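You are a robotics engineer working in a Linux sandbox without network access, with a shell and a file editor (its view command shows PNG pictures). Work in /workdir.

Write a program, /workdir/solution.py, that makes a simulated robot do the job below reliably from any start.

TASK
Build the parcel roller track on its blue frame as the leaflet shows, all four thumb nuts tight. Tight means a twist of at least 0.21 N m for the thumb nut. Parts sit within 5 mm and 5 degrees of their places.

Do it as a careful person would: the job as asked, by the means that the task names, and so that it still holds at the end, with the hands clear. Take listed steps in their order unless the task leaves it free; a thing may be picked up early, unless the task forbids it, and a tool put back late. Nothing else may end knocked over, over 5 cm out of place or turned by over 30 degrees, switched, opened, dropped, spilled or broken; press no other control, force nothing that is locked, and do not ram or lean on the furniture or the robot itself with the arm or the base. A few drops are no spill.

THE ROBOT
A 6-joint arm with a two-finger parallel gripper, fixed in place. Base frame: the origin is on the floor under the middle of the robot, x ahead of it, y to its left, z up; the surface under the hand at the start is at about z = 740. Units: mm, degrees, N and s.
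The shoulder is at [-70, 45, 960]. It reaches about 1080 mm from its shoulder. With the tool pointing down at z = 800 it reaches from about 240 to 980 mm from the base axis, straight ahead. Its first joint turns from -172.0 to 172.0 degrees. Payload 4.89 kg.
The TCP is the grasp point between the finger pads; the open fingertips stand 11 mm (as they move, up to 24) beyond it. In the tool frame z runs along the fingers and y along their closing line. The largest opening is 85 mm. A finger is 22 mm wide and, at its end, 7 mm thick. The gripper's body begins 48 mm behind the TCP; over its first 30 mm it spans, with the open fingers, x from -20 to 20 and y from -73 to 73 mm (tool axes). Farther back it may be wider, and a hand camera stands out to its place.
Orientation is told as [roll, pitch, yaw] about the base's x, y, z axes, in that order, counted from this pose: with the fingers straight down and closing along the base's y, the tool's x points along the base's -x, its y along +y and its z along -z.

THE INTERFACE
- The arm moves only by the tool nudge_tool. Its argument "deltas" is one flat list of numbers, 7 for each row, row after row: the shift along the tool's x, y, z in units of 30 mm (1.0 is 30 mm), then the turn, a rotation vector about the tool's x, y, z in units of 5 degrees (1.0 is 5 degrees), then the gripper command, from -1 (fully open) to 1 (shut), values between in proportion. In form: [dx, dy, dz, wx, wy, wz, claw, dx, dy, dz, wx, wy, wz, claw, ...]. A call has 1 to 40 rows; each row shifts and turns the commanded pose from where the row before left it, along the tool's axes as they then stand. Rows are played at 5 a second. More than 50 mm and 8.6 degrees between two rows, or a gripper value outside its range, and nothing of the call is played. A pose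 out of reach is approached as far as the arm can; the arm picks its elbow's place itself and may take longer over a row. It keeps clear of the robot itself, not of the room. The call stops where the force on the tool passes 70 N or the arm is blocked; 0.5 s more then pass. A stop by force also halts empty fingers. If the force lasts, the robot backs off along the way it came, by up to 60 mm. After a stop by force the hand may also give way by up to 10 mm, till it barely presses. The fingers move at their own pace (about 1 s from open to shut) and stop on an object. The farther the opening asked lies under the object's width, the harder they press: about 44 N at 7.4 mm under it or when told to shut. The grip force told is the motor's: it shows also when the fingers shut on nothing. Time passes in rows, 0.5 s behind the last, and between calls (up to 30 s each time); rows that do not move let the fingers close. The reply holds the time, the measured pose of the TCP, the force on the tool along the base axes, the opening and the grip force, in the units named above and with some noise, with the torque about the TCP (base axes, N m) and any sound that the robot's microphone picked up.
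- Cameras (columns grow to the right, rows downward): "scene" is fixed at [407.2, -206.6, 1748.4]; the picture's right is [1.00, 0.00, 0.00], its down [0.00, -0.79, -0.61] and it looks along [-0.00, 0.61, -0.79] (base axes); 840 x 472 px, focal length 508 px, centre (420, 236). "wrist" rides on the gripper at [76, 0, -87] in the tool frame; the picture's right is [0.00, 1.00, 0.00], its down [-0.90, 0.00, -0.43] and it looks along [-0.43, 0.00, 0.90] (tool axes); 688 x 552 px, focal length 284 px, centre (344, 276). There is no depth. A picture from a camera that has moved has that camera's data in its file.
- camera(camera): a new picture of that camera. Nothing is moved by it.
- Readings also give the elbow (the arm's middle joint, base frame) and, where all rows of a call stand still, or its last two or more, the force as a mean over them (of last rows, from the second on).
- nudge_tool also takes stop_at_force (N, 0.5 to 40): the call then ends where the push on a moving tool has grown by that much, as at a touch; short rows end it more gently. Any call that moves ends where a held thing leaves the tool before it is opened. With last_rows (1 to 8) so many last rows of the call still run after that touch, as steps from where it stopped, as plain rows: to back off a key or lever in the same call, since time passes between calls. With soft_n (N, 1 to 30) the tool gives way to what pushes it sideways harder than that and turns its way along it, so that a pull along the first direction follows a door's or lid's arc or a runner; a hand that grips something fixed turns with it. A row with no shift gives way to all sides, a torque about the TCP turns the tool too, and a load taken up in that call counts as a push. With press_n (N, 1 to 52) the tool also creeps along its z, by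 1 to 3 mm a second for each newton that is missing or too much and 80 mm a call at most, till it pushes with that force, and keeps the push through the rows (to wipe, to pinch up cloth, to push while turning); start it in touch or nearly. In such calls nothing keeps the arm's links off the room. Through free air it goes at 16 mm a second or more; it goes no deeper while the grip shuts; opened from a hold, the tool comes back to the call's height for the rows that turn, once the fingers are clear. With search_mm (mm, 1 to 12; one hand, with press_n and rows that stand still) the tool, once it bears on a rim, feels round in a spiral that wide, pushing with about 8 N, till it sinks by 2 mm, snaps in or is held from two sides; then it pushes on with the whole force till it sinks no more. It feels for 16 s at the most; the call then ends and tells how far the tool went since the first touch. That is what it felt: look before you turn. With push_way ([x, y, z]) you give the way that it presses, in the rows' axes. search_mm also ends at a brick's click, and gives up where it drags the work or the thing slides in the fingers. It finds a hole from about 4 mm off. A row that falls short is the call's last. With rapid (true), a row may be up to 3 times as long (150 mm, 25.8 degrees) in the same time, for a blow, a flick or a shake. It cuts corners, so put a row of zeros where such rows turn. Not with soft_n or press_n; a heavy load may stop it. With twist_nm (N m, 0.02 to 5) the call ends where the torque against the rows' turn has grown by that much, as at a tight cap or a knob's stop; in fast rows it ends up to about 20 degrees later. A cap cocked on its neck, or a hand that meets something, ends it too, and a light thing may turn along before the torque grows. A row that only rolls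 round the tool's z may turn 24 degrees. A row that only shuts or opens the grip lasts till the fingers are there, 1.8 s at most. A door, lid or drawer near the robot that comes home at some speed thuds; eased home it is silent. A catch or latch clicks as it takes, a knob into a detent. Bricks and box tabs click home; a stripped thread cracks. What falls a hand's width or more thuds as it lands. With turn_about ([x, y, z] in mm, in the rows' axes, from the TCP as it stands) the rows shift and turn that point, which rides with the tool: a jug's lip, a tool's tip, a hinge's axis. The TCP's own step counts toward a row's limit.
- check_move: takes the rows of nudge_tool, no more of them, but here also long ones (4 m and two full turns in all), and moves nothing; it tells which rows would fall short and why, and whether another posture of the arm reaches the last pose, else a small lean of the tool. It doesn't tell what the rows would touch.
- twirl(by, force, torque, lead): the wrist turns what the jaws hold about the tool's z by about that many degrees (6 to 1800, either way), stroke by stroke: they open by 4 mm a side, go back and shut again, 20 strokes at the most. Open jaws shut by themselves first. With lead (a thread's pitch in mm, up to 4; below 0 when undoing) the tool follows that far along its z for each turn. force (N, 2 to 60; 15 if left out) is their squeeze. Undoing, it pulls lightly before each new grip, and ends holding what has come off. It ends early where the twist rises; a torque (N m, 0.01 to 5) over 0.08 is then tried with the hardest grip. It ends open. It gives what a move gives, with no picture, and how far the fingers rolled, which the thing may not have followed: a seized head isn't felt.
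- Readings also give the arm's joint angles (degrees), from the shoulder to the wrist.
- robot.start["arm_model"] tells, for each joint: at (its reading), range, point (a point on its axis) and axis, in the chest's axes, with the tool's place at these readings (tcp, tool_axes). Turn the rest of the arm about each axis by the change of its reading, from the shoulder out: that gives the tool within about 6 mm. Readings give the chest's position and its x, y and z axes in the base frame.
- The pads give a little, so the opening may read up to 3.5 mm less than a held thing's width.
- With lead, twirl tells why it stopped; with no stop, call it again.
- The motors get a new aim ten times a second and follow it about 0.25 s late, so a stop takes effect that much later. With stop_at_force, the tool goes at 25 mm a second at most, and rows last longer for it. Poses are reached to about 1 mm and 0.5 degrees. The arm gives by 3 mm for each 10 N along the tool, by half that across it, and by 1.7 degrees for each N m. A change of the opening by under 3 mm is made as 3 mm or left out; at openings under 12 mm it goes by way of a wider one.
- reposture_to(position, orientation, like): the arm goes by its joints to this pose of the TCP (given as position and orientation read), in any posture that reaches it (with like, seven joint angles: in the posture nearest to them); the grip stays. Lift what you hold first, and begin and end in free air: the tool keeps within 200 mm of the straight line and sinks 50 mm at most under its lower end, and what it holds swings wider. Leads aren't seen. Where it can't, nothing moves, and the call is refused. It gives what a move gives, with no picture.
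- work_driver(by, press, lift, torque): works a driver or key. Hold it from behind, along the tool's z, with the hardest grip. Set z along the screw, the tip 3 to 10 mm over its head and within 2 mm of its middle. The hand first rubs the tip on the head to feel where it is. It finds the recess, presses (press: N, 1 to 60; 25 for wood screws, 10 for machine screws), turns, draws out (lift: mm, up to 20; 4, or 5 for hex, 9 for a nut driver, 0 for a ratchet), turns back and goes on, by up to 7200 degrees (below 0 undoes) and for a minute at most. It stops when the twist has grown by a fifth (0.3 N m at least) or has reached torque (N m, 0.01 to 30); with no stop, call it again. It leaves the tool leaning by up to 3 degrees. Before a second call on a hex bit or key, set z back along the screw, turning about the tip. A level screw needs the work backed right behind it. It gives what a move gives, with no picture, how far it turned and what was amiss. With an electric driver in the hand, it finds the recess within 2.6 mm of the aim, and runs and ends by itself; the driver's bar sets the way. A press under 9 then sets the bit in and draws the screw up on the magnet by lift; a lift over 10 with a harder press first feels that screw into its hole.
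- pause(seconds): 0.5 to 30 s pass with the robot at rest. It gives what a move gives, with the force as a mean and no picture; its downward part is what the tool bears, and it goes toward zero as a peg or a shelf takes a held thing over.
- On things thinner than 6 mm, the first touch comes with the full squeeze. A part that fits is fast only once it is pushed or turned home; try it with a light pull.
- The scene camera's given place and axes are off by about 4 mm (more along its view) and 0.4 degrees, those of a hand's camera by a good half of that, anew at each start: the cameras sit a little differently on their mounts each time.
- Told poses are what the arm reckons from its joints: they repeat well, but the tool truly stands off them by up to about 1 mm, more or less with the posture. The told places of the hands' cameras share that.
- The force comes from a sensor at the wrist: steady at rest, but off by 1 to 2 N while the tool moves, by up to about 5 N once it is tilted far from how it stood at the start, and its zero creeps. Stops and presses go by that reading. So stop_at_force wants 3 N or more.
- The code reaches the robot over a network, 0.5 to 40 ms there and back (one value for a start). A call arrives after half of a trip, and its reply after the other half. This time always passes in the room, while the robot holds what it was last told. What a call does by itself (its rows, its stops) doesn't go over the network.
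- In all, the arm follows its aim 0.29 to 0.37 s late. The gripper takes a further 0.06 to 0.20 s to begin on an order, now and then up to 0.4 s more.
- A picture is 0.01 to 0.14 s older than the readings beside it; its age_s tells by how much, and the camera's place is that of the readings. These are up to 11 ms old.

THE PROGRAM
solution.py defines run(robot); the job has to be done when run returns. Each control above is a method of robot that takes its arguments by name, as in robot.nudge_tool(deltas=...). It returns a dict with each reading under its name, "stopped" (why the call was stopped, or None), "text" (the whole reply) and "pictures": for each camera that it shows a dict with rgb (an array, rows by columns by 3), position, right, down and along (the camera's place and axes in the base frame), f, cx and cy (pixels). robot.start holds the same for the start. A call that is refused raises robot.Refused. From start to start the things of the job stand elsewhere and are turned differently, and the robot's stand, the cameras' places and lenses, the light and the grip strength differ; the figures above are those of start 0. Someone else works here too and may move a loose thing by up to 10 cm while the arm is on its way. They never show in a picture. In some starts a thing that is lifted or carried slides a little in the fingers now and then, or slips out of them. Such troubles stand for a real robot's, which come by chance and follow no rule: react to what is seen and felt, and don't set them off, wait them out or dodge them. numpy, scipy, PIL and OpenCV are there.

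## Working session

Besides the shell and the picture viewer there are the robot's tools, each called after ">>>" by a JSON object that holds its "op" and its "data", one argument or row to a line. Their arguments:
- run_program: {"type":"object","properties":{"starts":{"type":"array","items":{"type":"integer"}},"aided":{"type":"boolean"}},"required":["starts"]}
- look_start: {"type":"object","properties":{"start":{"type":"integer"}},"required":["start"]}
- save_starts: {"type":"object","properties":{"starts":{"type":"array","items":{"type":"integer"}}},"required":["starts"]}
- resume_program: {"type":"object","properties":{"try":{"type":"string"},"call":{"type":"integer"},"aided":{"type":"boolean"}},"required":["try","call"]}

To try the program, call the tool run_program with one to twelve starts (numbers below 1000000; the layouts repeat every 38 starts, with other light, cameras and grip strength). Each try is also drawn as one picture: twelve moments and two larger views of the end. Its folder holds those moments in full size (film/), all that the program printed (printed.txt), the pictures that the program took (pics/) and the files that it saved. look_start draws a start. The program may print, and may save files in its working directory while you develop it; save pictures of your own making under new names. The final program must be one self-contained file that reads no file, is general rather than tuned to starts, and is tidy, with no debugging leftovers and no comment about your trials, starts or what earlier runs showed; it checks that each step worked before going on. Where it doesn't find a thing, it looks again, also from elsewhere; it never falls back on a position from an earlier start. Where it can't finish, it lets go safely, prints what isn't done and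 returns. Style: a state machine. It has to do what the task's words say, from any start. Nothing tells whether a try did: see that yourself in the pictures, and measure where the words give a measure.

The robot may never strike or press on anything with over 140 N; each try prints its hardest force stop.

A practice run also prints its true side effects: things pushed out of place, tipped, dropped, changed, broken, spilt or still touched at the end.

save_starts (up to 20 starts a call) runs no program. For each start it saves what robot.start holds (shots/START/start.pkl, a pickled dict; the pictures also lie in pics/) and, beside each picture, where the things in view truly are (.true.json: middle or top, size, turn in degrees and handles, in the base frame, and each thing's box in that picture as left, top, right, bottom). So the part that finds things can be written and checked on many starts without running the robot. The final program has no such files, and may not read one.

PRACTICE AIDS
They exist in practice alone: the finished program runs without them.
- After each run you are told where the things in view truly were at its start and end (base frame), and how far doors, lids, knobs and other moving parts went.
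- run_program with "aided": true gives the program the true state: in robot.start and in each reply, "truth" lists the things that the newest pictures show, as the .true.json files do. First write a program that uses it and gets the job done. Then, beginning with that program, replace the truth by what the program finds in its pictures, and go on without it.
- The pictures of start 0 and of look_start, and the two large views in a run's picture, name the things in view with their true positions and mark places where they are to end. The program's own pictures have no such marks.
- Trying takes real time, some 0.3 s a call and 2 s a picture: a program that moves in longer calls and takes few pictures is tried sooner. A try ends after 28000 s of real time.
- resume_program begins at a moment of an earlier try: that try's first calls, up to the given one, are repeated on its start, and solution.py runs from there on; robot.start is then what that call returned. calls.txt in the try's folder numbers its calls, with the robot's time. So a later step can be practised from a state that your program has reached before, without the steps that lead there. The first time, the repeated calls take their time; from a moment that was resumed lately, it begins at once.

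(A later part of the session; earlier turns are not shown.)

```bash
cd /workdir; ls; ls runs | tail -20; wc -l src/*.py; cat mk.sh mkdev.py dev_tail.py dev_extra.py
```

```text
arm0.py
ba.py
cal.pkl
core0.py
data.py
dev_extra.py
dev_tail.py
exphead.py
mk.sh
mkdev.py
o1.py
o2.py
o3.py
o4.py
o5.py
o6.py
o7.py
o8.py
pics
rough.pkl
runs
sh.py
shots
sol.py
solution.py
src
start0
t1.py
t10.py
t11.py
t12.py
t13.py
t14.py
t2.py
t3.py
t4.py
t5.py
t6.py
t7.py
t8.py
t9.py
truth_dump.py
util.py
v
006_start38
006_start65
007_start42
007_start45
007_start46
007_start48
007_start52
007_start54
007_start58
007_start66
007_start72
007_start75
008_start4
009_start4
010_start4
011_start4
012_start4
013_start5
013_start7
013_start8
  119 src/a_geometry.py
  156 src/b_models.py
  101 src/c_vision.py
  141 src/d_fit.py
  180 src/e_search.py
  173 src/f_plan.py
   84 src/g_arm.py
   93 src/h_bench.py
  299 src/i_job.py
 1346 total
cd /workdir; cat src/[a-z]_*.py > sol.py
# usage: mkdev.py [run_dir call_number [state]]  -> solution.py with logging (and a restored state for resume_program)
import sys,glob,pickle,re,os
os.system('sh /workdir/mk.sh')
src=open('/workdir/sol.py').read(); res=None
states=sorted(set(re.findall(r'return self\.(\w+)\b(?!\()(?![.\[])',src)+re.findall(r'else self\.(\w+)\n',src)+['find_frame','recover','finish']))
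job=src[src.index('class Job'):]
states=[s for s in states if f'def {s}(self):' in job]
if len(sys.argv)>2:
    L=pickle.load(open(glob.glob(f'/workdir/runs/{sys.argv[1]}*/states.pkl')[0],'rb'))
    n,name,s=[e for e in L if e[0]==int(sys.argv[2])][-1]
    res=(n,sys.argv[3] if len(sys.argv)>3 else name,pickle.dumps(s))
extra=open('/workdir/dev_extra.py').read() if os.path.exists('/workdir/dev_extra.py') else ''
open('/workdir/solution.py','w').write(src+'\n'+extra+f'\n_STATES={states!r}\n_RESUME={res!r}\n'+open('/workdir/dev_tail.py').read())
print(states,res and res[:2])


# ---- development logging
import pickle, time, traceback
np.set_printoptions(suppress=True, precision=2, linewidth=200)
_LOG = []
class _Robot:
    def __init__(s, r): s.r = r; s.start = r.start; s.Refused = r.Refused; s.n = 0; s.t = 0; s.truth = None; s.pics = 0
    def __getattr__(s, name):
        def call(**k):
            rep = getattr(s.r, name)(**k); s.n += 1
            s.t = rep.get('time_s', s.t)
            if rep.get('truth'): s.truth = rep['truth']
            opts = {a: b for a, b in k.items() if a != 'deltas'}
            if name == 'camera': s.pics += 1
            elif opts or rep.get('stopped') or name != 'nudge_tool':
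                extra = [l for l in rep['text'].split('\n') if l.split(':')[0] not in ('time_s', 'position', 'orientation', 'ft_force', 'wrist_torque', 'grip_width', 'gripper_force', 'joint angles', 'elbow', 'chest position', 'chest axes', "joints allow a turn about the tool's z of")]
                print(f'      #{s.n} {name} {opts} rows={len(k.get("deltas", ())) // 7} z={rep["position"][2]} F={rep["ft_force"]} T={rep["wrist_torque"]} w={rep["grip_width"]}', ' | '.join(extra).replace('the force on the tool changed by as much as was asked; the commanded pose now lies on the row\'s line, as far along as the tool got', 'touch')[:500])
            return rep
        return call
def _wrap(name):
    f = getattr(Job, name)
    def g(self):
        r = self.robot
        print(f'[{r.t:.0f}s #{r.n} pic{r.pics} cpu{time.process_time():.0f}] {name}', self.part.shape.name if self.part else '', apply(inv(self.bench.frame), self.part.place).round() if self.part and self.bench else '')
        _LOG.append((r.n, name, _snapshot(self)))
        return f(self)
    g.__name__ = name; setattr(Job, name, g)
_SH = {s.name: s for s in (FRAME, BOLTS, WALLS, BRAKE, STEEL, BAR, NUT, STOP, STOP_STAND, CRADLE, LEAFLET)}
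def _snapshot(j):
    b, a = j.bench, j.arm
    if not b: return None
    T = lambda ts: [(t.shape.name, t.pose.copy()) for t in ts]
    return dict(frame=b.frame, props=T(b.props), loose=T(b.loose), fitted=[b.seats.index(s) for s in b.fitted], tight=[b.seats.index(s) for s in j.tight],
                part=b.loose.index(j.part) if j.part in b.loose else None, seat=b.seats.index(j.seat) if j.seat else None, in_hand=None if j.in_hand is None else j.in_hand.copy(),
                grasp=None if j.grasp is None else dict(vars(j.grasp)), arm=dict(bias=a.bias.copy(), white=a.white, mount=a.mount, claw=a.claw, aim=a.aim.copy()))
def _restore(j, s):
    b = j.bench = Bench(s['frame']); T = lambda ts: [Thing(_SH[n], p) for n, p in ts]
    b.props, b.loose, b.fitted = T(s['props']), T(s['loose']), [b.seats[i] for i in s['fitted']]
    j.tight = [b.seats[i] for i in s['tight']]
    j.part = None if s['part'] is None else b.loose[s['part']]; j.seat = None if s['seat'] is None else b.seats[s['seat']]
    j.in_hand = s['in_hand']; j.grasp = s['grasp'] and Grasp(**s['grasp']); vars(j.arm).update(s['arm'])
for _n in _STATES: _wrap(_n)
_mih = Job.measure_in_hand
def _m(self):
    before = self.in_hand.copy(); v = _mih(self)
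    f = fit(self.part.shape, self.part.pose, [v], (1e-3,) * 6, (2,))
    print(f'      pic{self.robot.pics} in hand', gap(before, self.in_hand), f'agree {f.agreement:.2f}/{f.marks} w={self.arm.opening} F={self.arm.reading["ft_force"]}')
    return v
Job.measure_in_hand = _m
_fol = Bench.follow
def _f(self, part, view):
    before = part.pose.copy(); ok = _fol(self, part, view)
    f = fit(part.shape, part.pose, [view], (1e-3,) * 6, (2,), self.things(part))
    print('      follow', part.shape.name, ok, gap(before, part.pose), f'agree {f.agreement:.2f}/{f.marks}')
    return ok
Bench.follow = _f
def run(robot):
    import contextlib, io
    out = io.StringIO()
    with contextlib.redirect_stdout(out): _run(robot)
    text = out.getvalue(); open('log.txt', 'w').write(text); lines = text.split('\n')
    print('\n'.join([l[:170] for l in lines if l and l[0] not in ' [' and not l.startswith(('error', 'short'))][-_TAIL:]))
_TAIL = 12
def _run(robot):
    r = _Robot(robot); t = time.time()
    try:
        if _RESUME:
            r.start = dict(r.start); r.start['pictures'] = robot.camera(camera='wrist')['pictures']
            j = Job(r); _restore(j, pickle.loads(_RESUME[2])); r.n = _RESUME[0] + 1
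            j.find_frame = getattr(j, _RESUME[1])
        else:
            j = Job(r)
        j.run()
    except Exception:
        traceback.print_exc(file=__import__('sys').stdout)
    pickle.dump(_LOG, open('states.pkl', 'wb'))
    print('\n' * 0 + f'END sim {r.t:.0f}s real {time.time() - t:.0f}s cpu {time.process_time():.0f} calls {r.n} pics {r.pics}')
def _screw(self):
    arm=self.arm; z0=(self.seat.pose@inv(self.in_hand))[2,3]
    def show(t): print(t,'above seat %.2f'%(arm.pose[2,3]-z0), 'xy',(arm.pose[:2,3]-self.seat.place[:2]).round(2),'yaw %.1f'%heading(arm.pose), arm.reading['joint angles'][-1], arm.reading['time_s'])
    show('touch'); arm.look()
    arm.play([arm.aim]*5,press_n=6); arm.aim=arm.pose; show('pressed'); arm.look()
    for k in range(3):
        arm.reading=self.robot.twirl(by=720,force=20,torque=0.3,lead=1.25); arm.aim=arm.pose; show('twirled'); print(arm.reading['text'][-500:])
        arm.look()
Job.screw=_screw
```

```bash
cd /workdir; cat src/a_geometry.py src/b_models.py src/c_vision.py
```

```text
"""Builds the parcel roller track that the leaflet shows.

The program is a state machine (see Job). It finds the bolted frame, calibrates the wrist camera
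on it and maps the bench. Then it fetches the parts in the leaflet's order, measures how each sits
in the fingers, sets it in by feel and checks it. Units are mm, degrees, N and s; poses are 4 x 4
matrices in the base frame unless a name or a comment says otherwise.
"""
import itertools
from dataclasses import dataclass
from functools import cached_property, lru_cache

import cv2
import numpy as np
from numpy.linalg import inv, norm
from scipy.spatial import ConvexHull
from scipy.spatial.transform import Rotation

# ------------------------------------------------------------------------------------ geometry


def shift(x=0.0, y=0.0, z=0.0):
    pose = np.eye(4)
    pose[:3, 3] = x, y, z
    return pose


def turn(x=0.0, y=0.0, z=0.0):
    """The pose of a rotation vector."""
    pose = np.eye(4)
    pose[:3, :3] = cv2.Rodrigues(np.radians([x, y, z], dtype=float))[0]
    return pose


def step(delta):
    return shift(*delta[:3]) @ turn(*delta[3:6])


def gap(start, goal):
    """The shift and rotation vector, in the axes of start, that lead to goal."""
    relative = inv(start) @ goal
    return np.r_[relative[:3, 3], Rotation.from_matrix(relative[:3, :3]).as_rotvec(degrees=True)]


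def apply(pose, points):
    return np.asarray(points, float) @ pose[:3, :3].T + pose[:3, 3]


def unit(vectors):
    return vectors / np.maximum(norm(vectors, axis=-1, keepdims=True), 1e-9)


def heading(pose):
    return np.degrees(np.arctan2(pose[1, 0], pose[0, 0]))


def wrap(angle, period=360.0):
    return (angle + period / 2) % period - period / 2


def circle(radius, corners, start=0.0):
    angles = np.radians(start + np.arange(corners) * 360 / corners)
    return radius * np.c_[np.cos(angles), np.sin(angles)]


class Solid:
    """A convex body, given by its corners."""

    def __init__(self, corners):
        self.corners = np.array(corners, float)
        self.hull = ConvexHull(self.corners)
        self.planes = np.unique(self.hull.equations.round(5), axis=0)

    @cached_property
    def edges(self):
        """Points along the edges, each with the normals of the two faces that meet there."""
        rows, faces, normals = [], self.hull.simplices, self.hull.equations[:, :3]
        for i, neighbours in enumerate(self.hull.neighbors):
            for j in neighbours:
                if i < j and normals[i] @ normals[j] < 0.9999:
                    a, b = self.corners[np.intersect1d(faces[i], faces[j])]
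                    count = max(1, round(norm(b - a) / 2.5))
                    rows += [(a + (b - a) * (k + 0.5) / count, normals[i], normals[j])
                             for k in range(count)]
        return np.array(rows).transpose(1, 0, 2)

    @cached_property
    def wire(self):
        return np.vstack([self.corners, self.edges[0][::3]])

    @cached_property
    def skin(self):
        """Points that cover the surface."""
        low, high = self.corners.min(0), self.corners.max(0)
        spacing = max(4.0, norm(high - low) / 55)
        axes = [np.linspace(a, b, int((b - a) / spacing) + 2) for a, b in zip(low, high)]
        grid = np.stack(np.meshgrid(*axes), -1).reshape(-1, 3)
        depth = self.distance(grid)
        return np.vstack([self.wire, grid[(depth < 0.1) & (depth > -0.7 * spacing)]])

    def distance(self, points):
        """How far points lie outside at least; below zero inside."""
        return (points @ self.planes[:, :3].T + self.planes[:, 3]).max(1)

    def hides(self, eye, points):
        """Which points have this body, grown a little, between them and the eye."""
        normals, offsets = self.planes[:, :3], self.planes[:, 3] - 1.2
        near, far = normals @ eye + offsets, points @ normals.T + offsets
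        crossing = near / np.where(near * far < 0, near - far, np.inf)
        enters = np.where(near > 0, np.where(far < 0, crossing, 2), 0).max(1)
        return enters < np.where((near < 0) & (far > 0), crossing, 1).min(1)


def prism(section, axis, low, high):
    return Solid([np.insert(point, axis, end) for point in np.array(section, float)
                  for end in (low, high)])


def box(xs, ys, zs):
    return Solid(list(itertools.product(xs, ys, zs)))

# ------------------------------------------------------------------------------------ the kit
# The frame's axes start on the bench under its middle; x runs toward the end stop's pocket.
# A part's axes start at its middle; the fingers close along its y and come down its z.

BENCH_Z = 740.0
SLOT_X = 46.0 * np.arange(-3, 4)
BRAKE_SLOTS = (3, 6)
RAIL_Y, RAIL_TOP, AXLE_Z = 88.0, 45.0, 35.0
STUD_X, STUD_TOP = 115.0, 77.0
STUDS = [(x, y) for y in (RAIL_Y, -RAIL_Y) for x in (-STUD_X, STUD_X)]
TUBE_END, CAP_END, CAP_RADIUS = 68.0, 75.0, 12.5
POCKET_X, POCKET_TOP, POCKET_FLOOR = 174.5, 38.0, 8.0


@dataclass(eq=False)
class Shape:
    """Solids of one colour, the fittings on them, and bores (x, radius, z of the two mouths)."""
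    name: str
    colour: str
    solids: list
    fittings: tuple = ()
    bores: tuple = ()

    @cached_property
    def bodies(self):
        return [*self.solids, *self.fittings]

    @cached_property
    def hull(self):
        return Solid(np.vstack([solid.corners for solid in self.bodies]))

    @cached_property
    def half(self):
        return abs(self.hull.corners).max(0)

    @cached_property
    def skin(self):
        return np.vstack([solid.skin for solid in self.bodies])


@dataclass(eq=False)
class Thing:
    shape: Shape
    pose: np.ndarray

    @property
    def place(self):
        return self.pose[:3, 3]

    @property
    def skin(self):
        return apply(self.pose, self.shape.skin)

    def distance(self, points):
        local = apply(inv(self.pose), points)
        return min(solid.distance(local).min() for solid in self.shape.bodies)

    def hides(self, eye, points):
        eye, points = apply(inv(self.pose), eye), apply(inv(self.pose), points)
        hidden = self.shape.hull.hides(eye, points)
        if hidden.any():
            hidden = np.any([solid.hides(eye, points) for solid in self.shape.bodies], axis=0)
        return hidden


def frame_shape():
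    solids = [box((-185, -164), (-78, 78), (0, 20)), box((164, 185), (-78, 78), (0, POCKET_TOP))]
    for side in (-1, 1):
        solids.append(box((-185, 185), (78 * side, 98 * side), (0, 31)))
        for a, b in zip([-185, *(SLOT_X + 4.5)], [*(SLOT_X - 4.5), 185]):
            tooth = [(a, 20), (b, 20), (b, 40.5), (a, 40.5),
                     (a + 2.7 * (a > -185), RAIL_TOP), (b - 2.7 * (b < 185), RAIL_TOP)]
            solids.append(prism(tooth, 1, 78 * side, 98 * side))
    return Shape("frame", "blue", solids)


def bolts_shape():
    studs = [prism(circle(4.2, 8) + stud, 2, RAIL_TOP, STUD_TOP) for stud in STUDS]
    lugs = [box((x - 12, x + 12), (y - 12, y + 12), (0, 8)) for x in (-150, 150) for y in (-110, 110)]
    return Shape("studs and lugs", "grey", studs + lugs)


def roller_shape(name, colour):
    return Shape(name, colour, [prism(circle(14, 32), 0, -TUBE_END, TUBE_END)],
                 [prism(circle(13.5, 16), 0, -CAP_END, CAP_END), prism(circle(4, 8), 0, -95, 95)])


def stop_shape():
    outline = [corner + np.sign(corner) * (44, 36.5) for corner in circle(6, 12, 15)]
    return Shape("end stop", "green", [prism(outline, 1, -4, 4)])


FRAME = frame_shape()
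BOLTS = bolts_shape()
BRAKE = roller_shape("brake roller", "orange")
STEEL = roller_shape("steel roller", "grey")
ROLLERS = (BRAKE, STEEL)
BAR = Shape("guide bar", "yellow", [box((-160, 160), (-10, 10), (-10, 10))],
            bores=[(-STUD_X, 4.8, 10), (STUD_X, 4.8, 10)])
NUT = Shape("thumb nut", "red", [prism(circle(14.6, 8, 22.5), 2, -9, 9)], bores=[(0, 4.25, 9)])
STOP = stop_shape()
PARTS = {BRAKE: 2, STEEL: 5, BAR: 2, NUT: 4, STOP: 1}
STOP_STAND = Shape("slotted block", "brown",
                   [box((-60, 60), (-30, 30), (0, 8)), box((-60, 60), (-11, 11), (0, 30))])
CRADLE = Shape("cradle", "brown", [box((-162, 162), (-98, 98), (0, 6)),
                                   box((-162, 162), (78, 98), (0, 28)),
                                   box((-162, 162), (-98, -78), (0, 28))])
LEAFLET = Shape("leaflet", "lit", [prism([(0, 2), (132, 265), (135, 263), (3, 0)], 0, -210, 210)],
                [prism([(0, 0), (134, 265), (193, 0)], 0, -210, 210)])

BENCH_X, BENCH_FRONT, BENCH_BACK = 570.0, -220.0, 480.0
WALLS = Shape("walls", "grey", [box((-BENCH_X - 300, -BENCH_X), (-900, 900), (-100, 1000)),
                                box((-900, 900), (BENCH_BACK, BENCH_BACK + 300), (-100, 1000))])

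# The leaflet's steps: each part with its seat on the frame.
SEATS = [
    *[(BRAKE, shift(SLOT_X[slot], 0, AXLE_Z) @ turn(z=90)) for slot in BRAKE_SLOTS],
    *[(STEEL, shift(x, 0, AXLE_Z) @ turn(z=90)) for slot, x in enumerate(SLOT_X) if slot not in BRAKE_SLOTS],
    *[(BAR, shift(0, y, RAIL_TOP + 10)) for y in (RAIL_Y, -RAIL_Y)],
    *[(NUT, shift(x, y, RAIL_TOP + 29)) for x, y in STUDS],
    (STOP, shift(POCKET_X, 0, POCKET_FLOOR + 42.5) @ turn(z=90)),
]

# ------------------------------------------------------------------------------------ the hand

WIDE_OPEN = 85.0
HAND_DOWN = np.diag([-1.0, 1.0, -1.0, 1.0])


def fingertip(opening):
    """How far the fingertips, which swing on links, stand beyond the TCP."""
    return np.sqrt(57.5 ** 2 - (opening / 2 - 5.7) ** 2) - 33.0


@lru_cache(maxsize=None)
def finger_solids(opening, behind=0):
    """Both fingers with their links in the tool's axes, drawn out backward by behind."""
    a, tip = opening / 2, fingertip(opening)
    pieces = [(11, [(a, tip), (a + 7.5, tip), (a, tip - 38), (a + 7.5, tip - 38)]),
              (8, [(a + 7, tip - 7), (a + 12, tip - 22), (a + 13, tip - 38), (a + 7, tip - 38)]),
              (14, [(a + 1, tip - 38), (a + 14, tip - 38), (a + 14, tip - 52), (a + 1, tip - 52)]),
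              (20, [(a + 1, tip - 48), (a + 14, tip - 48), (21, -78), (6, -78)]),
              (14, [(a + 12, tip - 44), (a + 32, tip - 44), (73, -66), (73, -78), (45, -78)])]
    return [prism([(side * y, z - back) for y, z in section for back in {0, behind}], 0, -half, half)
            for half, section in pieces for side in (-1, 1)]


PALM = [box((-20, 20), (-40, 40), (-80, -48)), prism(circle(46, 12), 2, -200, -62),
        box((35, 102), (-22, 22), (-140, -72))]



def hand(x, y, z, yaw, pitch=0.0):
    """A tool pose with the fingers down; a pitch above zero tips them toward the camera's side."""
    return shift(x, y, z) @ turn(z=yaw) @ HAND_DOWN @ turn(y=pitch)

# ------------------------------------------------------------------------------------ pictures


def ramp(values, zero, one):
    return np.clip((values - zero) / (one - zero), 0, 1)


def dip(light):
    """The brightness relative to what lies round a thin dark line."""
    return light / cv2.morphologyEx(light, cv2.MORPH_CLOSE, np.ones((9, 9)))


def sample(image, pixels):
    """Reads an image at an array of (column, row); zero outside it."""
    flat = np.float32(pixels).reshape(-1, 2)
    padded = np.resize(flat, (len(flat) // 4096 + 1, 4096, 2)) if len(flat) > 4096 else flat[None]
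    if not len(flat):
        return np.zeros(pixels.shape[:-1] + image.shape[2:], image.dtype)
    values = cv2.remap(image, padded, None, cv2.INTER_LINEAR).reshape(-1, *image.shape[2:])
    return values[:len(flat)].reshape(pixels.shape[:-1] + image.shape[2:])


def bench_white(pictures):
    """The colour that the grey bench has in the pictures of one camera."""
    pixels = np.vstack([p["rgb"][:300:4, ::4].reshape(-1, 3) for p in pictures]).astype(np.float32)
    pixels = pixels[pixels.min(1) > 55]
    white = np.median(pixels, axis=0)
    for _ in range(3):
        tinted = pixels / white
        white = np.median(pixels[tinted.max(1) < 1.15 * tinted.min(1)], axis=0)
    return white


class View:
    """A picture with its camera's pose, its colours told relative to the bench."""

    def __init__(self, picture, white, mount=np.eye(4), opening=None):
        axes = np.column_stack([picture["right"], picture["down"], picture["along"]])
        self.told = shift(*picture["position"])
        self.told[:3, :3] = Rotation.from_matrix(axes).as_matrix()
        self.pose = self.told @ mount
        self.focal = picture["f"]
        self.centre = np.array([picture["cx"], picture["cy"]]) - 0.5
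        self.rgb = picture["rgb"].astype(np.float32) / white
        self.clear = np.zeros(self.rgb.shape[:2], np.float32)
        self.clear[3:-3, 3:-3] = 1
        self.maps = {}
        if opening is not None:
            self.tool = self.told @ inv(CAMERA_IN_TOOL)
            fingers = self.cover(finger_solids(round(opening)) + PALM[:1], self.tool)
            self.clear *= 1 - cv2.dilate(fingers, np.ones((7, 7)))
            self.clear[476:] = 0

    def local(self, points):
        return (points - self.pose[:3, 3]) @ self.pose[:3, :3]

    def project(self, points):
        local = self.local(points)
        return self.centre + self.focal * local[..., :2] / np.maximum(local[..., 2:], 1)

    def cover(self, solids, pose):
        """The part of the picture that the solids take up."""
        mask = np.zeros_like(self.clear)
        for solid in solids:
            points = apply(pose, solid.wire)
            points = points[self.local(points)[:, 2] > 15]
            if len(points) > 2:
                outline = cv2.convexHull(np.int32(self.project(points) * 8))
                cv2.fillConvexPoly(mask, outline, 1, shift=3)
        return mask

    @cached_property
    def tones(self):
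        """Logarithms of red over green and of green over blue, and the brightest channel."""
        red, green, blue = cv2.split(cv2.GaussianBlur(self.rgb, (0, 0), 0.7) + 0.02)
        return np.log(red / green), np.log(green / blue), np.maximum(np.maximum(red, green), blue)

    def map(self, colour):
        """How much each pixel is of that colour."""
        if colour not in self.maps:
            self.maps[colour] = np.float32(COLOURS[colour](*self.tones))
        return self.maps[colour]


CAMERA_IN_TOOL = shift(75.6, 0, -86.5) @ turn(y=-25.45) @ turn(z=90)
COLOURS = {
    "blue": lambda u, v, light: ramp(-u - v, 0.12, 0.24) * ramp(v, 0.02, -0.05),
    "red": lambda u, v, light: ramp(u, 0.18, 0.33) * ramp(0.45 * u - v, 0.0, 0.08),
    "orange": lambda u, v, light: ramp(u, 0.42, 0.55) * ramp(v - 0.5 * u, 0, 0.1) * ramp(1.6 * u - v, 0, 0.1),
    "yellow": lambda u, v, light: ramp(v - 2 * u, 0.0, 0.15) * ramp(v, 0.42, 0.58) * ramp(u, 0.05, 0.12),
    "green": lambda u, v, light: ramp(-u, 0.06, 0.16) * ramp(v, 0.04, 0.12),
    "brown": lambda u, v, light: (ramp(u, 0.14, 0.2) * ramp(u, 0.5, 0.42) * ramp(v - 0.6 * u, 0, 0.05)
                                  * ramp(2.2 * u - v, 0, 0.1)),
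    "grey": lambda u, v, light: ramp(abs(u) + abs(v), 0.25, 0.12) * ramp(light, 0.4, 0.6),
    "black": lambda u, v, light: (np.maximum(ramp(light, 0.5, 0.25), ramp(dip(light), 0.85, 0.5))
                                  * ramp(abs(u) + abs(v), 0.5, 0.25)),
    "cap": lambda u, v, light: 0.7 * ramp(dip(light), 0.85, 0.5) - np.log(light) / 0.7,
    "ink": lambda u, v, light: ramp(abs(u) + abs(v), 0.12, 0.25),
    "lit": lambda u, v, light: np.log(light) / 0.5,
}
```

```bash
cd /workdir; cat src/d_fit.py src/e_search.py
```

```text
# ------------------------------------------------------------------------------------ model fits
# A shape is fitted to pictures by its marks: points on its edges, each with the direction in the
# picture in which its colour should end.


def outward(view, pose, directions):
    return unit((directions @ pose[:3, :3].T @ view.pose[:3, :3])[:, :2])


def outline_marks(view, solids, pose):
    """The marks on the silhouette of the solids taken together."""
    points, first, second = np.concatenate([solid.edges for solid in solids], axis=1)
    sight = apply(inv(pose), view.pose[:3, 3]) - points
    a, b = (first * sight).sum(1, keepdims=True), (second * sight).sum(1, keepdims=True)
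    keep = (a * b < 0)[:, 0]
    points, normals = points[keep], outward(view, pose, (abs(b) * first + abs(a) * second)[keep])
    if len(solids) > 1:
        covered, pixels = view.cover(solids, pose), view.project(apply(pose, points))
        along = normals[:, ::-1] * (1, -1)
        keep = sample(covered, pixels - 2.5 * normals) > 0.9
        for out, aside in (2, -2), (2, 2), (4, 0):
            keep &= sample(covered, pixels + out * normals + aside * along) < 0.4
        points, normals = points[keep], normals[keep]
    return points, normals


def ring_marks(view, pose, points, tangents, away):
    """The marks on a circle whose colour ends in the direction away."""
    across = np.cross(tangents, apply(inv(pose), view.pose[:3, 3]) - points)
    return points, outward(view, pose, across * np.sign((across * away).sum(1, keepdims=True)))


def bore_marks(view, shape, pose):
    eye = apply(inv(pose), view.pose[:3, 3])
    spokes = np.c_[circle(1, 20), np.zeros(20)]
    for x, radius, mouth in shape.bores:
        points = radius * spokes + (x, 0, mouth * np.sign(eye[2]))
        yield (*ring_marks(view, pose, points, np.cross(spokes, (0, 0, 1)), -spokes), "lit")


def cap_marks(view, pose):
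    """Both borders of a roller's black end caps, without the part that the axle covers."""
    eye = apply(inv(pose), view.pose[:3, 3])
    spokes = np.c_[np.zeros(48), circle(1, 48)]
    tangents, facing = np.cross(spokes, (1, 0, 0)), spokes @ unit(eye * (0, 1, 1))
    for end in (-1, 1):
        axis, near = np.array([end, 0, 0]), facing > 0.35
        yield (*ring_marks(view, pose, 14 * spokes[near] + TUBE_END * axis, tangents[near], -axis), "cap")
        rim = (facing * np.sign(CAP_END - end * eye[0]) > 0.35) & (abs(facing) < 0.9) & (np.arange(48) % 2 == 0)
        yield (*ring_marks(view, pose, CAP_RADIUS * spokes[rim] + CAP_END * axis, tangents[rim], axis), "cap")


def marks(view, shape, pose):
    points, normals = outline_marks(view, shape.solids, pose)
    if shape in ROLLERS:
        flank = abs(points[:, 0]) < 66
        return [(points[flank], normals[flank], shape.colour), *cap_marks(view, pose)]
    return [(points, normals, shape.colour), *bore_marks(view, shape, pose)]


def find_edges(view, colour, pixels, normals, reach):
    """How far along its normal each mark finds the end of its colour, and whether it does."""
    offsets = np.arange(-reach - 2, reach + 2.1, 0.5)
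    lines = pixels[:, None] + offsets[:, None] * normals[:, None]
    rgb = sample(view.rgb, lines)
    slope = norm(rgb[:, 2:] - rgb[:, :-2], axis=2)
    if colour == "grey":
        drop = ramp(slope[:, 3:-3], 0.02, 0.08)
    else:
        profile = sample(view.map(colour), lines)
        drop = np.minimum(profile[:, :-8] - profile[:, 8:], 1)
    score = drop * np.sqrt(slope[:, 3:-3]) * np.exp(-0.5 * (offsets[4:-4] / reach) ** 2)
    rows, best = np.arange(len(pixels)), score.argmax(1)
    weights = slope[rows[:, None], best[:, None] + np.arange(7)]
    weights = np.maximum(weights - 0.3 * weights.max(1, keepdims=True), 1e-9)
    centroid = weights @ np.arange(-1.5, 1.6, 0.5) / weights.sum(1)
    return offsets[4:-4][best] + centroid, drop[rows, best] > 0.5


def match(view, shape, pose, reach, others):
    """Rows of (point, normal, found pixel, whether found) for the marks that can be seen."""
    groups = marks(view, shape, pose)
    points, normals = np.vstack([g[0] for g in groups]), np.vstack([g[1] for g in groups])
    colours = np.hstack([np.full(len(g[0]), g[2]) for g in groups])
    placed = apply(pose, points)
    pixels = view.project(placed)
    seen = (view.local(placed)[:, 2] > 25) & (sample(view.clear, pixels) > 0.99)
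    for thing in others:
        if seen.any():
            seen[seen] = ~thing.hides(view.pose[:3, 3], placed[seen])
    rows = np.c_[points, normals, pixels, np.zeros(len(points))]
    for colour in set(colours[seen]):
        chosen = seen & (colours == colour)
        offsets, rows[chosen, 7] = find_edges(view, colour, pixels[chosen], normals[chosen], reach)
        rows[chosen, 5:7] += offsets[:, None] * normals[chosen]
    return rows[seen]


def linearise(view, pose, rows):
    """The marks' errors in pixels, and their slopes by the shape's pose and by the camera's."""
    points, normals, edges = rows[:, :3], rows[:, 3:5], rows[:, 5:7]
    placed = apply(pose, points)
    local = view.local(placed)
    errors = ((view.project(placed) - edges) * normals).sum(1)
    by_camera = np.c_[normals, -(normals * local[:, :2]).sum(1) / local[:, 2]] * view.focal / local[:, 2:]
    by_shape = by_camera @ view.pose[:3, :3].T @ pose[:3, :3]
    return errors, np.c_[by_shape, np.radians(np.cross(points, by_shape)),
                         -by_camera, -np.radians(np.cross(local, by_camera))]


@dataclass
class Fit:
    pose: np.ndarray
    mount: np.ndarray
    marks: int
    agreement: float


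def fit(shape, guess, views, spread, reaches, others=(), mount_spread=(0,) * 6):
    """Moves a shape from its guess, held back by spread, till its marks lie on the edges seen.

    Marks behind the other things are left out. With a mount_spread, the pose of the camera on its
    mount is corrected too.
    """
    stiffness = 1 / np.maximum(np.r_[spread, mount_spread], 1e-4) ** 2
    state, cameras, errors = np.zeros(12), [view.pose for view in views], np.zeros(0)
    for reach in reaches:
        matches = [match(view, shape, guess @ step(state), reach, others) for view in views]
        found = np.vstack(matches)[:, 7]
        for scale in reach / 2, reach / 3, reach / 4:
            parts = [linearise(view, guess @ step(state), rows) for view, rows in zip(views, matches)]
            errors, slopes = np.hstack([p[0] for p in parts]), np.vstack([p[1] for p in parts])
            weighted = slopes.T * found / (1 + (errors / scale) ** 2)
            state -= np.linalg.solve(weighted @ slopes + np.diag(stiffness),
                                     weighted @ errors + stiffness * state)
            for view, camera in zip(views, cameras):
                view.pose = camera @ step(state[6:])
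    agreement = (found * (abs(errors) < 1.0)).sum() / max(len(errors), 1)
    return Fit(guess @ step(state), step(state[6:]), len(errors), agreement)



# ------------------------------------------------------------------------------------ search
# Pictures are laid flat on a level over the bench. A template scores each place and heading from
# mean(colour, length, width, x, y), the share of a colour in a rectangle of the shape's own axes.

CELL = 3.0


def frame_template(mean):
    sides = [mean("blue", 350, 20, 0, y) - mean("blue", 350, 15, 0, 1.5 * y) for y in (-88, 88)]
    ends = [mean("blue", 20, 170, x) - mean("blue", 15, 170, 1.25 * x) for x in (-175, 175)]
    return (2 * sum(sides) + sum(ends)) / 6


def roller_template(colour):
    def template(mean):
        caps = np.min([mean("black", 15, 21, x) - 0.5 * mean("black", 15, 69, x) for x in (-73, 73)], axis=0)
        tube = np.min([mean(colour, 39, 15, x) - 2 * mean("black", 39, 9, x) for x in (-39, 0, 39)], axis=0)
        if colour == "grey":
            shading = [mean("lit", 39, 9, x) - mean("lit", 39, 33, x) for x in (-39, 0, 39)]
            tube = tube * ramp(np.min(shading, axis=0), -0.02, 0.15)
        return np.sqrt(np.maximum(caps, 0)) * tube
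    return template


def bar_template(mean):
    body = np.min([mean("yellow", 78, 15, x) for x in (-120, -40, 40, 120)], axis=0)
    ends = mean("yellow", 15, 15, -168) + mean("yellow", 15, 15, 168)
    sides = mean("yellow", 300, 9, 0, -18) + mean("yellow", 300, 9, 0, 18)
    return body - 0.3 * ends - 0.2 * sides


def nut_template(mean):
    return mean("red", 27, 27) - mean("red", 63, 63)


def stop_template(mean):
    return np.sqrt(abs(mean("green", 99, 9) * mean("green", 9, 9))) - 0.5 * mean("green", 135, 33)


def cradle_template(mean):
    rails = [mean("brown", 321, 15, 0, y) - mean("brown", 321, 15, 0, 1.3 * y) for y in (-88, 88)]
    ends = [mean("brown", 15, 190, x) - mean("brown", 15, 190, 1.16 * x) for x in (-153, 153)]
    return (sum(rails) + sum(ends)) / 4


def leaflet_template(mean):
    """The page's bright lower edge, with drawings behind it."""
    def edge(length, x):
        return ramp(mean("lit", length, 9, x, 9) - mean("lit", length, 9, x, -3), 0, 0.5)

    page = np.mean([edge(69, x) for x in range(-175, 176, 70)], axis=0) * mean("grey", 420, 21, 0, 12)
    drawings = np.min([mean("ink", 135, 99, x, 90) for x in (-135, 0, 135)], axis=0)
    return (page - 0.2 * edge(27, -228) - 0.2 * edge(27, 228)) * ramp(drawings, 0, 0.06)


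@dataclass
class Search:
    """How a shape is looked for: the level and headings to try, and how it rests on the bench."""
    template: object
    level: float
    headings: range
    least: float
    height: float
    spread: tuple
    each_view: bool = False


SEARCHES = {
    FRAME: Search(frame_template, 25, range(0, 180, 3), 0.3, 0, (20, 20, 0.5, 0.05, 0.05, 3)),
    BRAKE: Search(roller_template("orange"), 24, range(0, 180, 4), 0.15, 18, (8, 8, 5, 0, 2, 4), True),
    STEEL: Search(roller_template("grey"), 24, range(0, 180, 4), 0.15, 18, (8, 8, 5, 0, 2, 4), True),
    BAR: Search(bar_template, 12, range(0, 180, 2), 0.25, 10, (10, 10, 0.3, 0.1, 0.05, 3)),
    NUT: Search(nut_template, 12, range(1), 0.25, 9, (8, 8, 0.3, 0.1, 0.1, 20), True),
    STOP: Search(stop_template, 70, range(0, 180, 4), 0.2, 50, (10, 10, 0.5, 1, 0.2, 5)),
    CRADLE: Search(cradle_template, 15, range(0, 180, 3), 0.3, 0, (10, 10, 0.1, 0, 0, 3)),
    LEAFLET: Search(leaflet_template, 2, range(0, 360, 2), 0.3, 0, (18, 8, 0.1, 0, 0, 3)),
}


def overhead(views, colour, centre, cells, level):
    """A colour as seen from above on a level, the steepest views counting most."""
    ticks = CELL * np.arange(-cells, cells + 1)
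    points = np.dstack(np.broadcast_arrays(centre[0] + ticks, centre[1] + ticks[:, None], BENCH_Z + level))
    total = weights = 0
    for view in views:
        pixels, sight = view.project(points), view.pose[:3, 3] - points
        weight = sample(view.clear, pixels) * (sight[..., 2] / norm(sight, axis=2)) ** 2
        total = total + weight * sample(cv2.GaussianBlur(view.map(colour), (0, 0), 1), pixels)
        weights = weights + weight
    return np.float32(total / np.maximum(weights, 0.15))


def peaks(shape, views, centre, radius):
    """Where the shape's template answers within the radius, as rows of (score, x, y, heading)."""
    search, cells = SEARCHES[shape], int((radius + norm(shape.half[:2]) + 30) / CELL)
    layer = lru_cache(None)(lambda colour: overhead(views, colour, centre, cells, search.level))
    size, rows = (2 * cells + 1,) * 2, []
    for angle in search.headings:
        spin = cv2.getRotationMatrix2D((cells, cells), angle, 1)
        turned = lru_cache(None)(lambda colour: cv2.warpAffine(layer(colour), spin, size))

        def mean(colour, length, width, x=0, y=0):
            window = int(length / CELL) | 1, int(width / CELL) | 1
            return np.roll(cv2.blur(turned(colour), window), (-round(y / CELL), -round(x / CELL)), (0, 1))

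        score = search.template(mean)
        for i, j in np.argwhere((score > search.least) & (score == cv2.dilate(score, np.ones((9, 9))))):
            offset = apply(turn(z=angle), ((j - cells) * CELL, (i - cells) * CELL, 0))[:2]
            if norm(offset) < radius:
                rows.append((score[i, j], *(centre[:2] + offset), angle))
    return rows


def guesses(shape, views, centre, radius):
    """Rough poses of the shape within the radius, the likeliest first."""
    search = SEARCHES[shape]
    if search.each_view and len(views) > 1:
        rows = [row for view in views for row in peaks(shape, [view], view.pose[:2, 3], 380)
                if norm(row[1:3] - centre[:2]) < radius]
    else:
        rows = peaks(shape, views, centre, radius)
    kept = []
    for score, x, y, angle in sorted(rows, reverse=True):
        pose = shift(x, y, BENCH_Z + search.height) @ turn(z=angle)
        if not any(overlap(shape, pose, other) for _, other in kept):
            kept.append((score, pose))
    return kept


def overlap(shape, pose, other):
    """Whether two poses of a shape are too alike to be two things."""
    offset = apply(inv(other), pose[:3, 3])
    return (abs(offset[:2]) < np.maximum(shape.half[:2] * (0.3, 1), 14)).all()


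def settle(shape, guess, views, others, spread=None):
    """Fits a shape to the views that show it best, trying again beside a middling fit."""
    def worth(view):
        shown = sample(view.clear, view.project(apply(guess, shape.solids[0].wire))).mean()
        return shown / norm(view.pose[:3, 3] - guess[:3, 3]) ** 2

    def attempt(start):
        rough = fit(shape, start, views, spread, (10, 6, 4), others)
        return fit(shape, rough.pose, views, spread, (3, 2), others)

    views, spread = sorted(views, key=worth)[-4:], SEARCHES[shape].spread if spread is None else spread
    others = [thing for thing in others if norm(thing.place - guess[:3, 3]) < 450]
    best = attempt(guess)
    for axis, sign in itertools.product((1, 5, 0), (1, -1)):
        if 0.3 < best.agreement < 0.75:
            again = attempt(best.pose @ step(sign * spread[axis] * np.eye(6)[axis]))
            best = max(best, again, key=lambda result: result.agreement)
    return best


def convincing(shape, result):
    return result.agreement > (0.7 if shape is BAR else 0.55) and result.marks > (30 if shape is NUT else 60)


def find(shape, views, centre, radius, others, most):
    """The things of a shape that the views show within the radius, besides the others."""
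    results = []
    for _, guess in guesses(shape, views, centre, radius)[:most + 3 + sum(t.shape is shape for t in others)]:
        if not any(thing.shape is shape and overlap(shape, guess, thing.pose) for thing in others):
            stand = [Thing(STOP_STAND, on_bench(guess))] if shape is STOP else []
            results.append(settle(shape, guess, views, others + stand))
    found = []
    for result in sorted(results, key=lambda result: -result.agreement):
        core = apply(result.pose, np.outer((-0.6, 0, 0.6), shape.half * (1, 0, 0)))
        taken = any(thing.distance(core) < 0 for thing in found + others if thing.shape in PARTS)
        if convincing(shape, result) and not taken:
            level = shift(*result.pose[:3, 3]) @ turn(z=heading(result.pose))
            found.append(Thing(shape, level if norm(gap(level, result.pose)) < 1.8 else result.pose))
    return found[:most]


def on_bench(pose):
    return shift(*pose[:2, 3], BENCH_Z) @ turn(z=heading(pose))
```

```bash
cd /workdir; cat src/f_plan.py src/g_arm.py
```

```text
# ------------------------------------------------------------------------------------ planning

SHOULDER = np.array([60.0, 0.0, 960.0])
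UP = np.array([0.0, 0.0, 1.0])
TRAVEL_Z = BENCH_Z + 103
LOOK_BACK = 125.0


class Posture:
    """How the arm stands for a tool pose: its stretch, its wrist's roll and balls along its links."""

    def __init__(self, tool):
        along = tool[:3, 2]
        wrist = tool[:3, 3] - 242 * along - SHOULDER
        self.radius = norm(wrist[:2])
        swing = np.arctan2(wrist[1], wrist[0]) - np.arcsin(min(1, 134 / self.radius))
        left = np.array([-np.sin(swing), np.cos(swing), 0])
        ahead = unit(np.cross(along, left))
        forearm = wrist - 134 * left - 100 * ahead
        self.swing, self.span = np.degrees(swing), norm(forearm)
        self.roll = np.degrees(np.arctan2(tool[:3, 1] @ ahead, -tool[:3, 0] @ ahead))
        self.balls = SHOULDER + [wrist + 60 * along, wrist, wrist - 100 * ahead, forearm + 67 * left,
                                 forearm, 0.9 * forearm + 15 * UP]
        self.sound = self.span < 803 and self.radius > 255 and abs(self.roll) < 165


def path(start, goal, pace, swing=8.4):
    """Poses along a straight line, turning the way round that the wrist allows."""
    first, last = Posture(start), Posture(goal)
    wanted = (last.swing - first.swing) - (last.roll - first.roll)
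    yaw = wanted + wrap(heading(goal @ turn(z=90)) - heading(start @ turn(z=90)) - wanted)
    tilt = gap(start, turn(z=-yaw) @ goal)[3:]
    line = goal[:3, 3] - start[:3, 3]
    count = int(max(norm(line) / pace, (abs(yaw) + norm(tilt)) / swing)) + 1
    poses = [turn(z=yaw * part) @ start @ turn(*tilt * part) for part in np.arange(1, count + 1) / count]
    for k, pose in enumerate(poses, 1):
        pose[:3, 3] = start[:3, 3] + line * k / count
    return poses


@lru_cache(maxsize=None)
def hand_wire(opening):
    return np.vstack([solid.wire for solid in finger_solids(opening) + PALM])


def headroom(tool, points, things):
    """The room between the tall things and the arm, with points that ride on the tool."""
    points, balls = apply(tool, points), Posture(tool).balls
    return min(min(thing.distance(points), thing.distance(balls) - 56)
               for thing in things if thing.shape in (LEAFLET, WALLS))


def finger_room(tool, opening, obstacles, behind=0):
    """The room between the hand, on its way in along its axis, and a cloud of obstacle points."""
    points = apply(inv(tool), obstacles)
    points = points[(abs(points[:, :2] - (30, 0)) < 90).all(1) & (points[:, 2] < 36)]
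    room = 12.0
    for solid in finger_solids(opening, behind) + PALM:
        near = ((points > solid.corners.min(0) - room) & (points < solid.corners.max(0) + room)).all(1)
        room = solid.distance(points[near]).min(initial=room)
    return room


def raised(tool, points):
    """The tool's pose lifted, if need be, till points that ride on it pass over the low things."""
    return shift(z=max(0, TRAVEL_Z - apply(tool, points)[:, 2].min())) @ tool


def route(start, goal, points, things, frame):
    """Waypoints that keep clear of the leaflet: the straight way, or one bent toward the robot."""
    def drawn_in(tool):
        return shift(*-frame[:3, 1] * np.clip(apply(inv(frame), tool[:3, 3])[1] + 20, 0, None)) @ tool

    def room(waypoints):
        poses = [pose for a, b in zip([start, *waypoints], waypoints) for pose in path(a, b, 35, 15)]
        return min(15, *(headroom(pose, points, things) for pose in poses))

    first, last = raised(start, points), raised(goal, points)
    best, most = None, -np.inf
    for middle in [], [drawn_in(first)], [drawn_in(last)], [drawn_in(first), drawn_in(last)]:
        waypoints = [first, *middle, last, goal]
        if (free := room(waypoints)) > most + 1:
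            best, most = waypoints, free
        if most >= 15:
            break
    return best if most > 0 else None


@dataclass
class Grasp:
    """The tool's pose in a part's axes, the opening to come in with, and how awkward it is."""
    tool: np.ndarray
    opening: int
    cost: float
    fit_for_seat: bool


def width(shape):
    return {BAR: 20, NUT: 27, STOP: 8}.get(shape, 28)


@lru_cache(maxsize=None)
def grasps(shape):
    """The ways to hold a shape. Depth is how far the fingertips reach below its middle."""
    pitches, rolls, headings = (0, -10, 10, -20, 20, -30, 30), (0, -8, 8, -16, 16), (0, 180)
    if shape in ROLLERS:
        offsets, depths, margins = (0, -15, 15, -30, 30, -45, 45, -56, 56), (8, 5, 3), (10, 6)
        rolls = (0, -8, 8, -16, 16, -22, 22)
    elif shape is BAR:
        offsets, depths, margins, rolls = (18, 35, 55, 75, 100), (3, 0), (12, 6), (0,)
    elif shape is NUT:
        offsets, depths, margins, rolls = (0, -4, -8), (5, 1), (12, 6), (0,)
        headings = range(0, 360, 45)
    else:
        offsets, depths, margins, rolls = (0, -20, 20), (-12, -22), (22, 12), (0,)
    found = []
    for yaw, offset, roll, pitch, depth, margin in itertools.product(
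            headings, offsets, rolls, pitches, depths, margins):
        tool = (turn(z=yaw) @ shift(-offset) @ turn(x=roll) @ HAND_DOWN @ turn(y=pitch)
                @ shift(z=depth - fingertip(width(shape))))
        cost = ((offset / 15) ** 2 * (1 if shape is not NUT else 40) + (pitch / 10) ** 2 + (roll / 8) ** 2
                + 2 * depths.index(depth) + 1.5 * margins.index(margin))
        exact = {NUT: pitch == 0 and offset == 0, BAR: offset < 60 and abs(pitch) <= 20}.get(shape, True)
        found.append(Grasp(tool, width(shape) + margin, cost, exact))
    return sorted(found, key=lambda grasp: grasp.cost)


def cloud(things, centre):
    """Points on the things round a place."""
    points = np.vstack([thing.skin for thing in things if thing.shape is not WALLS])
    return points[norm(points[:, :2] - centre[:2], axis=1) < 240]


def grasp_room(tool, shape, opening, things, obstacles):
    """The least room that the hand has on its way to a grasp; below zero if the arm can't make it."""
    back = tool @ shift(z=-LOOK_BACK)
    stations = tool, shift(z=35) @ tool, back, shift(z=35) @ back
    if not all(Posture(station).sound for station in stations):
        return -np.inf
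    tips = np.vstack([solid.corners for size in (opening, width(shape)) for solid in finger_solids(size)[:2]])
    if apply(tool, tips)[:, 2].min() < BENCH_Z + 2:
        return -np.inf
    room = finger_room(tool, opening, obstacles, 60)
    if room > 0:
        room = min(room, *(headroom(station, hand_wire(opening), things) / 3 for station in stations))
    return room


def seatings(shape, in_hand, seat):
    """The tool poses that bring a held part to its seat."""
    yaws = range(0, 360, 45) if shape is NUT else (0, 180)
    poses = [seat @ turn(z=yaw) @ inv(in_hand) for yaw in yaws]
    return [pose for pose in poses if Posture(pose).sound and Posture(shift(z=110) @ pose).sound]


def choose_grasp(part, things, now, accept=lambda grasp: True):
    """The easiest grasp that has room and is accepted, with its cost; None if there is none."""
    obstacles, roll = cloud(things, part.place), Posture(now).roll
    best, least = None, np.inf
    for grasp in grasps(part.shape):
        if grasp.cost > least:
            break
        tool = part.pose @ grasp.tool
        room = grasp_room(tool, part.shape, grasp.opening, things, obstacles)
        if room > 0.3:
            posture = Posture(tool)
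            cost = (grasp.cost + 1.5 * max(0, 4 - room) ** 2 + abs(posture.roll - roll) / 200
                    + max(0, posture.span - 780) / 12)
            if cost < least and accept(grasp):
                best, least = grasp, cost
    return best, least


# ------------------------------------------------------------------------------------ the arm


class Mishap(Exception):
    """A step didn't go as planned; the job takes stock and tries again."""


class Arm:
    """Moves the tool to poses and takes pictures. Its poses agree with those of the wrist camera."""

    def __init__(self, robot):
        self.robot, self.reading = robot, robot.start
        self.bias = np.eye(4)
        self.white, self.mount = bench_white([robot.start["pictures"]["wrist"]]), np.eye(4)
        self.claw = -1.0
        self.view_of(robot.start["pictures"]["wrist"])
        self.aim = self.pose

    @property
    def pose(self):
        pose = shift(*self.reading["position"]) @ shift(*self.bias[:3, 3])
        pose[:3, :3] = self.bias[:3, :3] @ self.told_axes()
        return pose

    def told_axes(self):
        turned = Rotation.from_euler("xyz", self.reading["orientation"], degrees=True).as_matrix()
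        return turned @ HAND_DOWN[:3, :3]

    @property
    def opening(self):
        return self.reading["grip_width"]

    def view_of(self, picture):
        view = View(picture, self.white, self.mount, self.opening)
        self.bias[:3, 3] += 0.5 * (view.tool[:3, 3] - self.pose[:3, 3])
        self.bias[:3, :3] = view.tool[:3, :3] @ self.told_axes().T
        return view

    def look(self):
        return self.view_of(self.robot.camera(camera="wrist")["pictures"]["wrist"])

    def play(self, poses, **options):
        """Sends poses as rows. Returns why the robot stopped short, or None."""
        for first in range(0, len(poses), 40):
            chunk, deltas = poses[first:first + 40], []
            for before, after in zip([self.aim, *chunk], chunk):
                deltas += [*gap(before, after) / (30, 30, 30, 5, 5, 5), self.claw]
            self.reading = self.robot.nudge_tool(deltas=[float(value) for value in deltas], **options)
            self.aim = chunk[-1]
            if self.reading["stopped"]:
                self.aim = self.pose
                return self.reading["stopped"]
        return None

    def move(self, *waypoints, pace=45.0, rest=2):
        """Goes through free air."""
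        poses = [self.aim]
        for waypoint in waypoints:
            if abs(gap(poses[-1], waypoint)).max() > 0.01:
                poses += path(poses[-1], waypoint, pace)
        if stopped := self.play(poses[1:] + poses[-1:] * rest):
            raise Mishap(f"the arm stopped on its way: {stopped}")
        if rest:
            error = gap(self.aim, self.pose)
            self.aim = self.aim @ step(error * (1 if norm(error[:3]) > 1.5 or norm(error[3:]) > 0.7 else 0.2))

    def feel(self, goal, force, pace=5.0):
        """Goes straight toward a pose till it touches something. Returns whether it did."""
        start, line = self.aim, goal[:3, 3] - self.aim[:3, 3]
        stopped = self.play(path(start, goal, pace), stop_at_force=force)
        if stopped and "as much as was asked" not in stopped:
            raise Mishap(f"the arm stopped on its way: {stopped}")
        if stopped:
            self.aim = shift(*unit(line) * (unit(line) @ (self.pose - goal)[:3, 3])) @ goal
        return bool(stopped)

    def set_claw(self, opening):
        self.claw = float(np.clip(1 - 2 * opening / WIDE_OPEN, -1, 1))

    def grip(self, opening):
        self.set_claw(opening)
        self.play([self.aim])
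```

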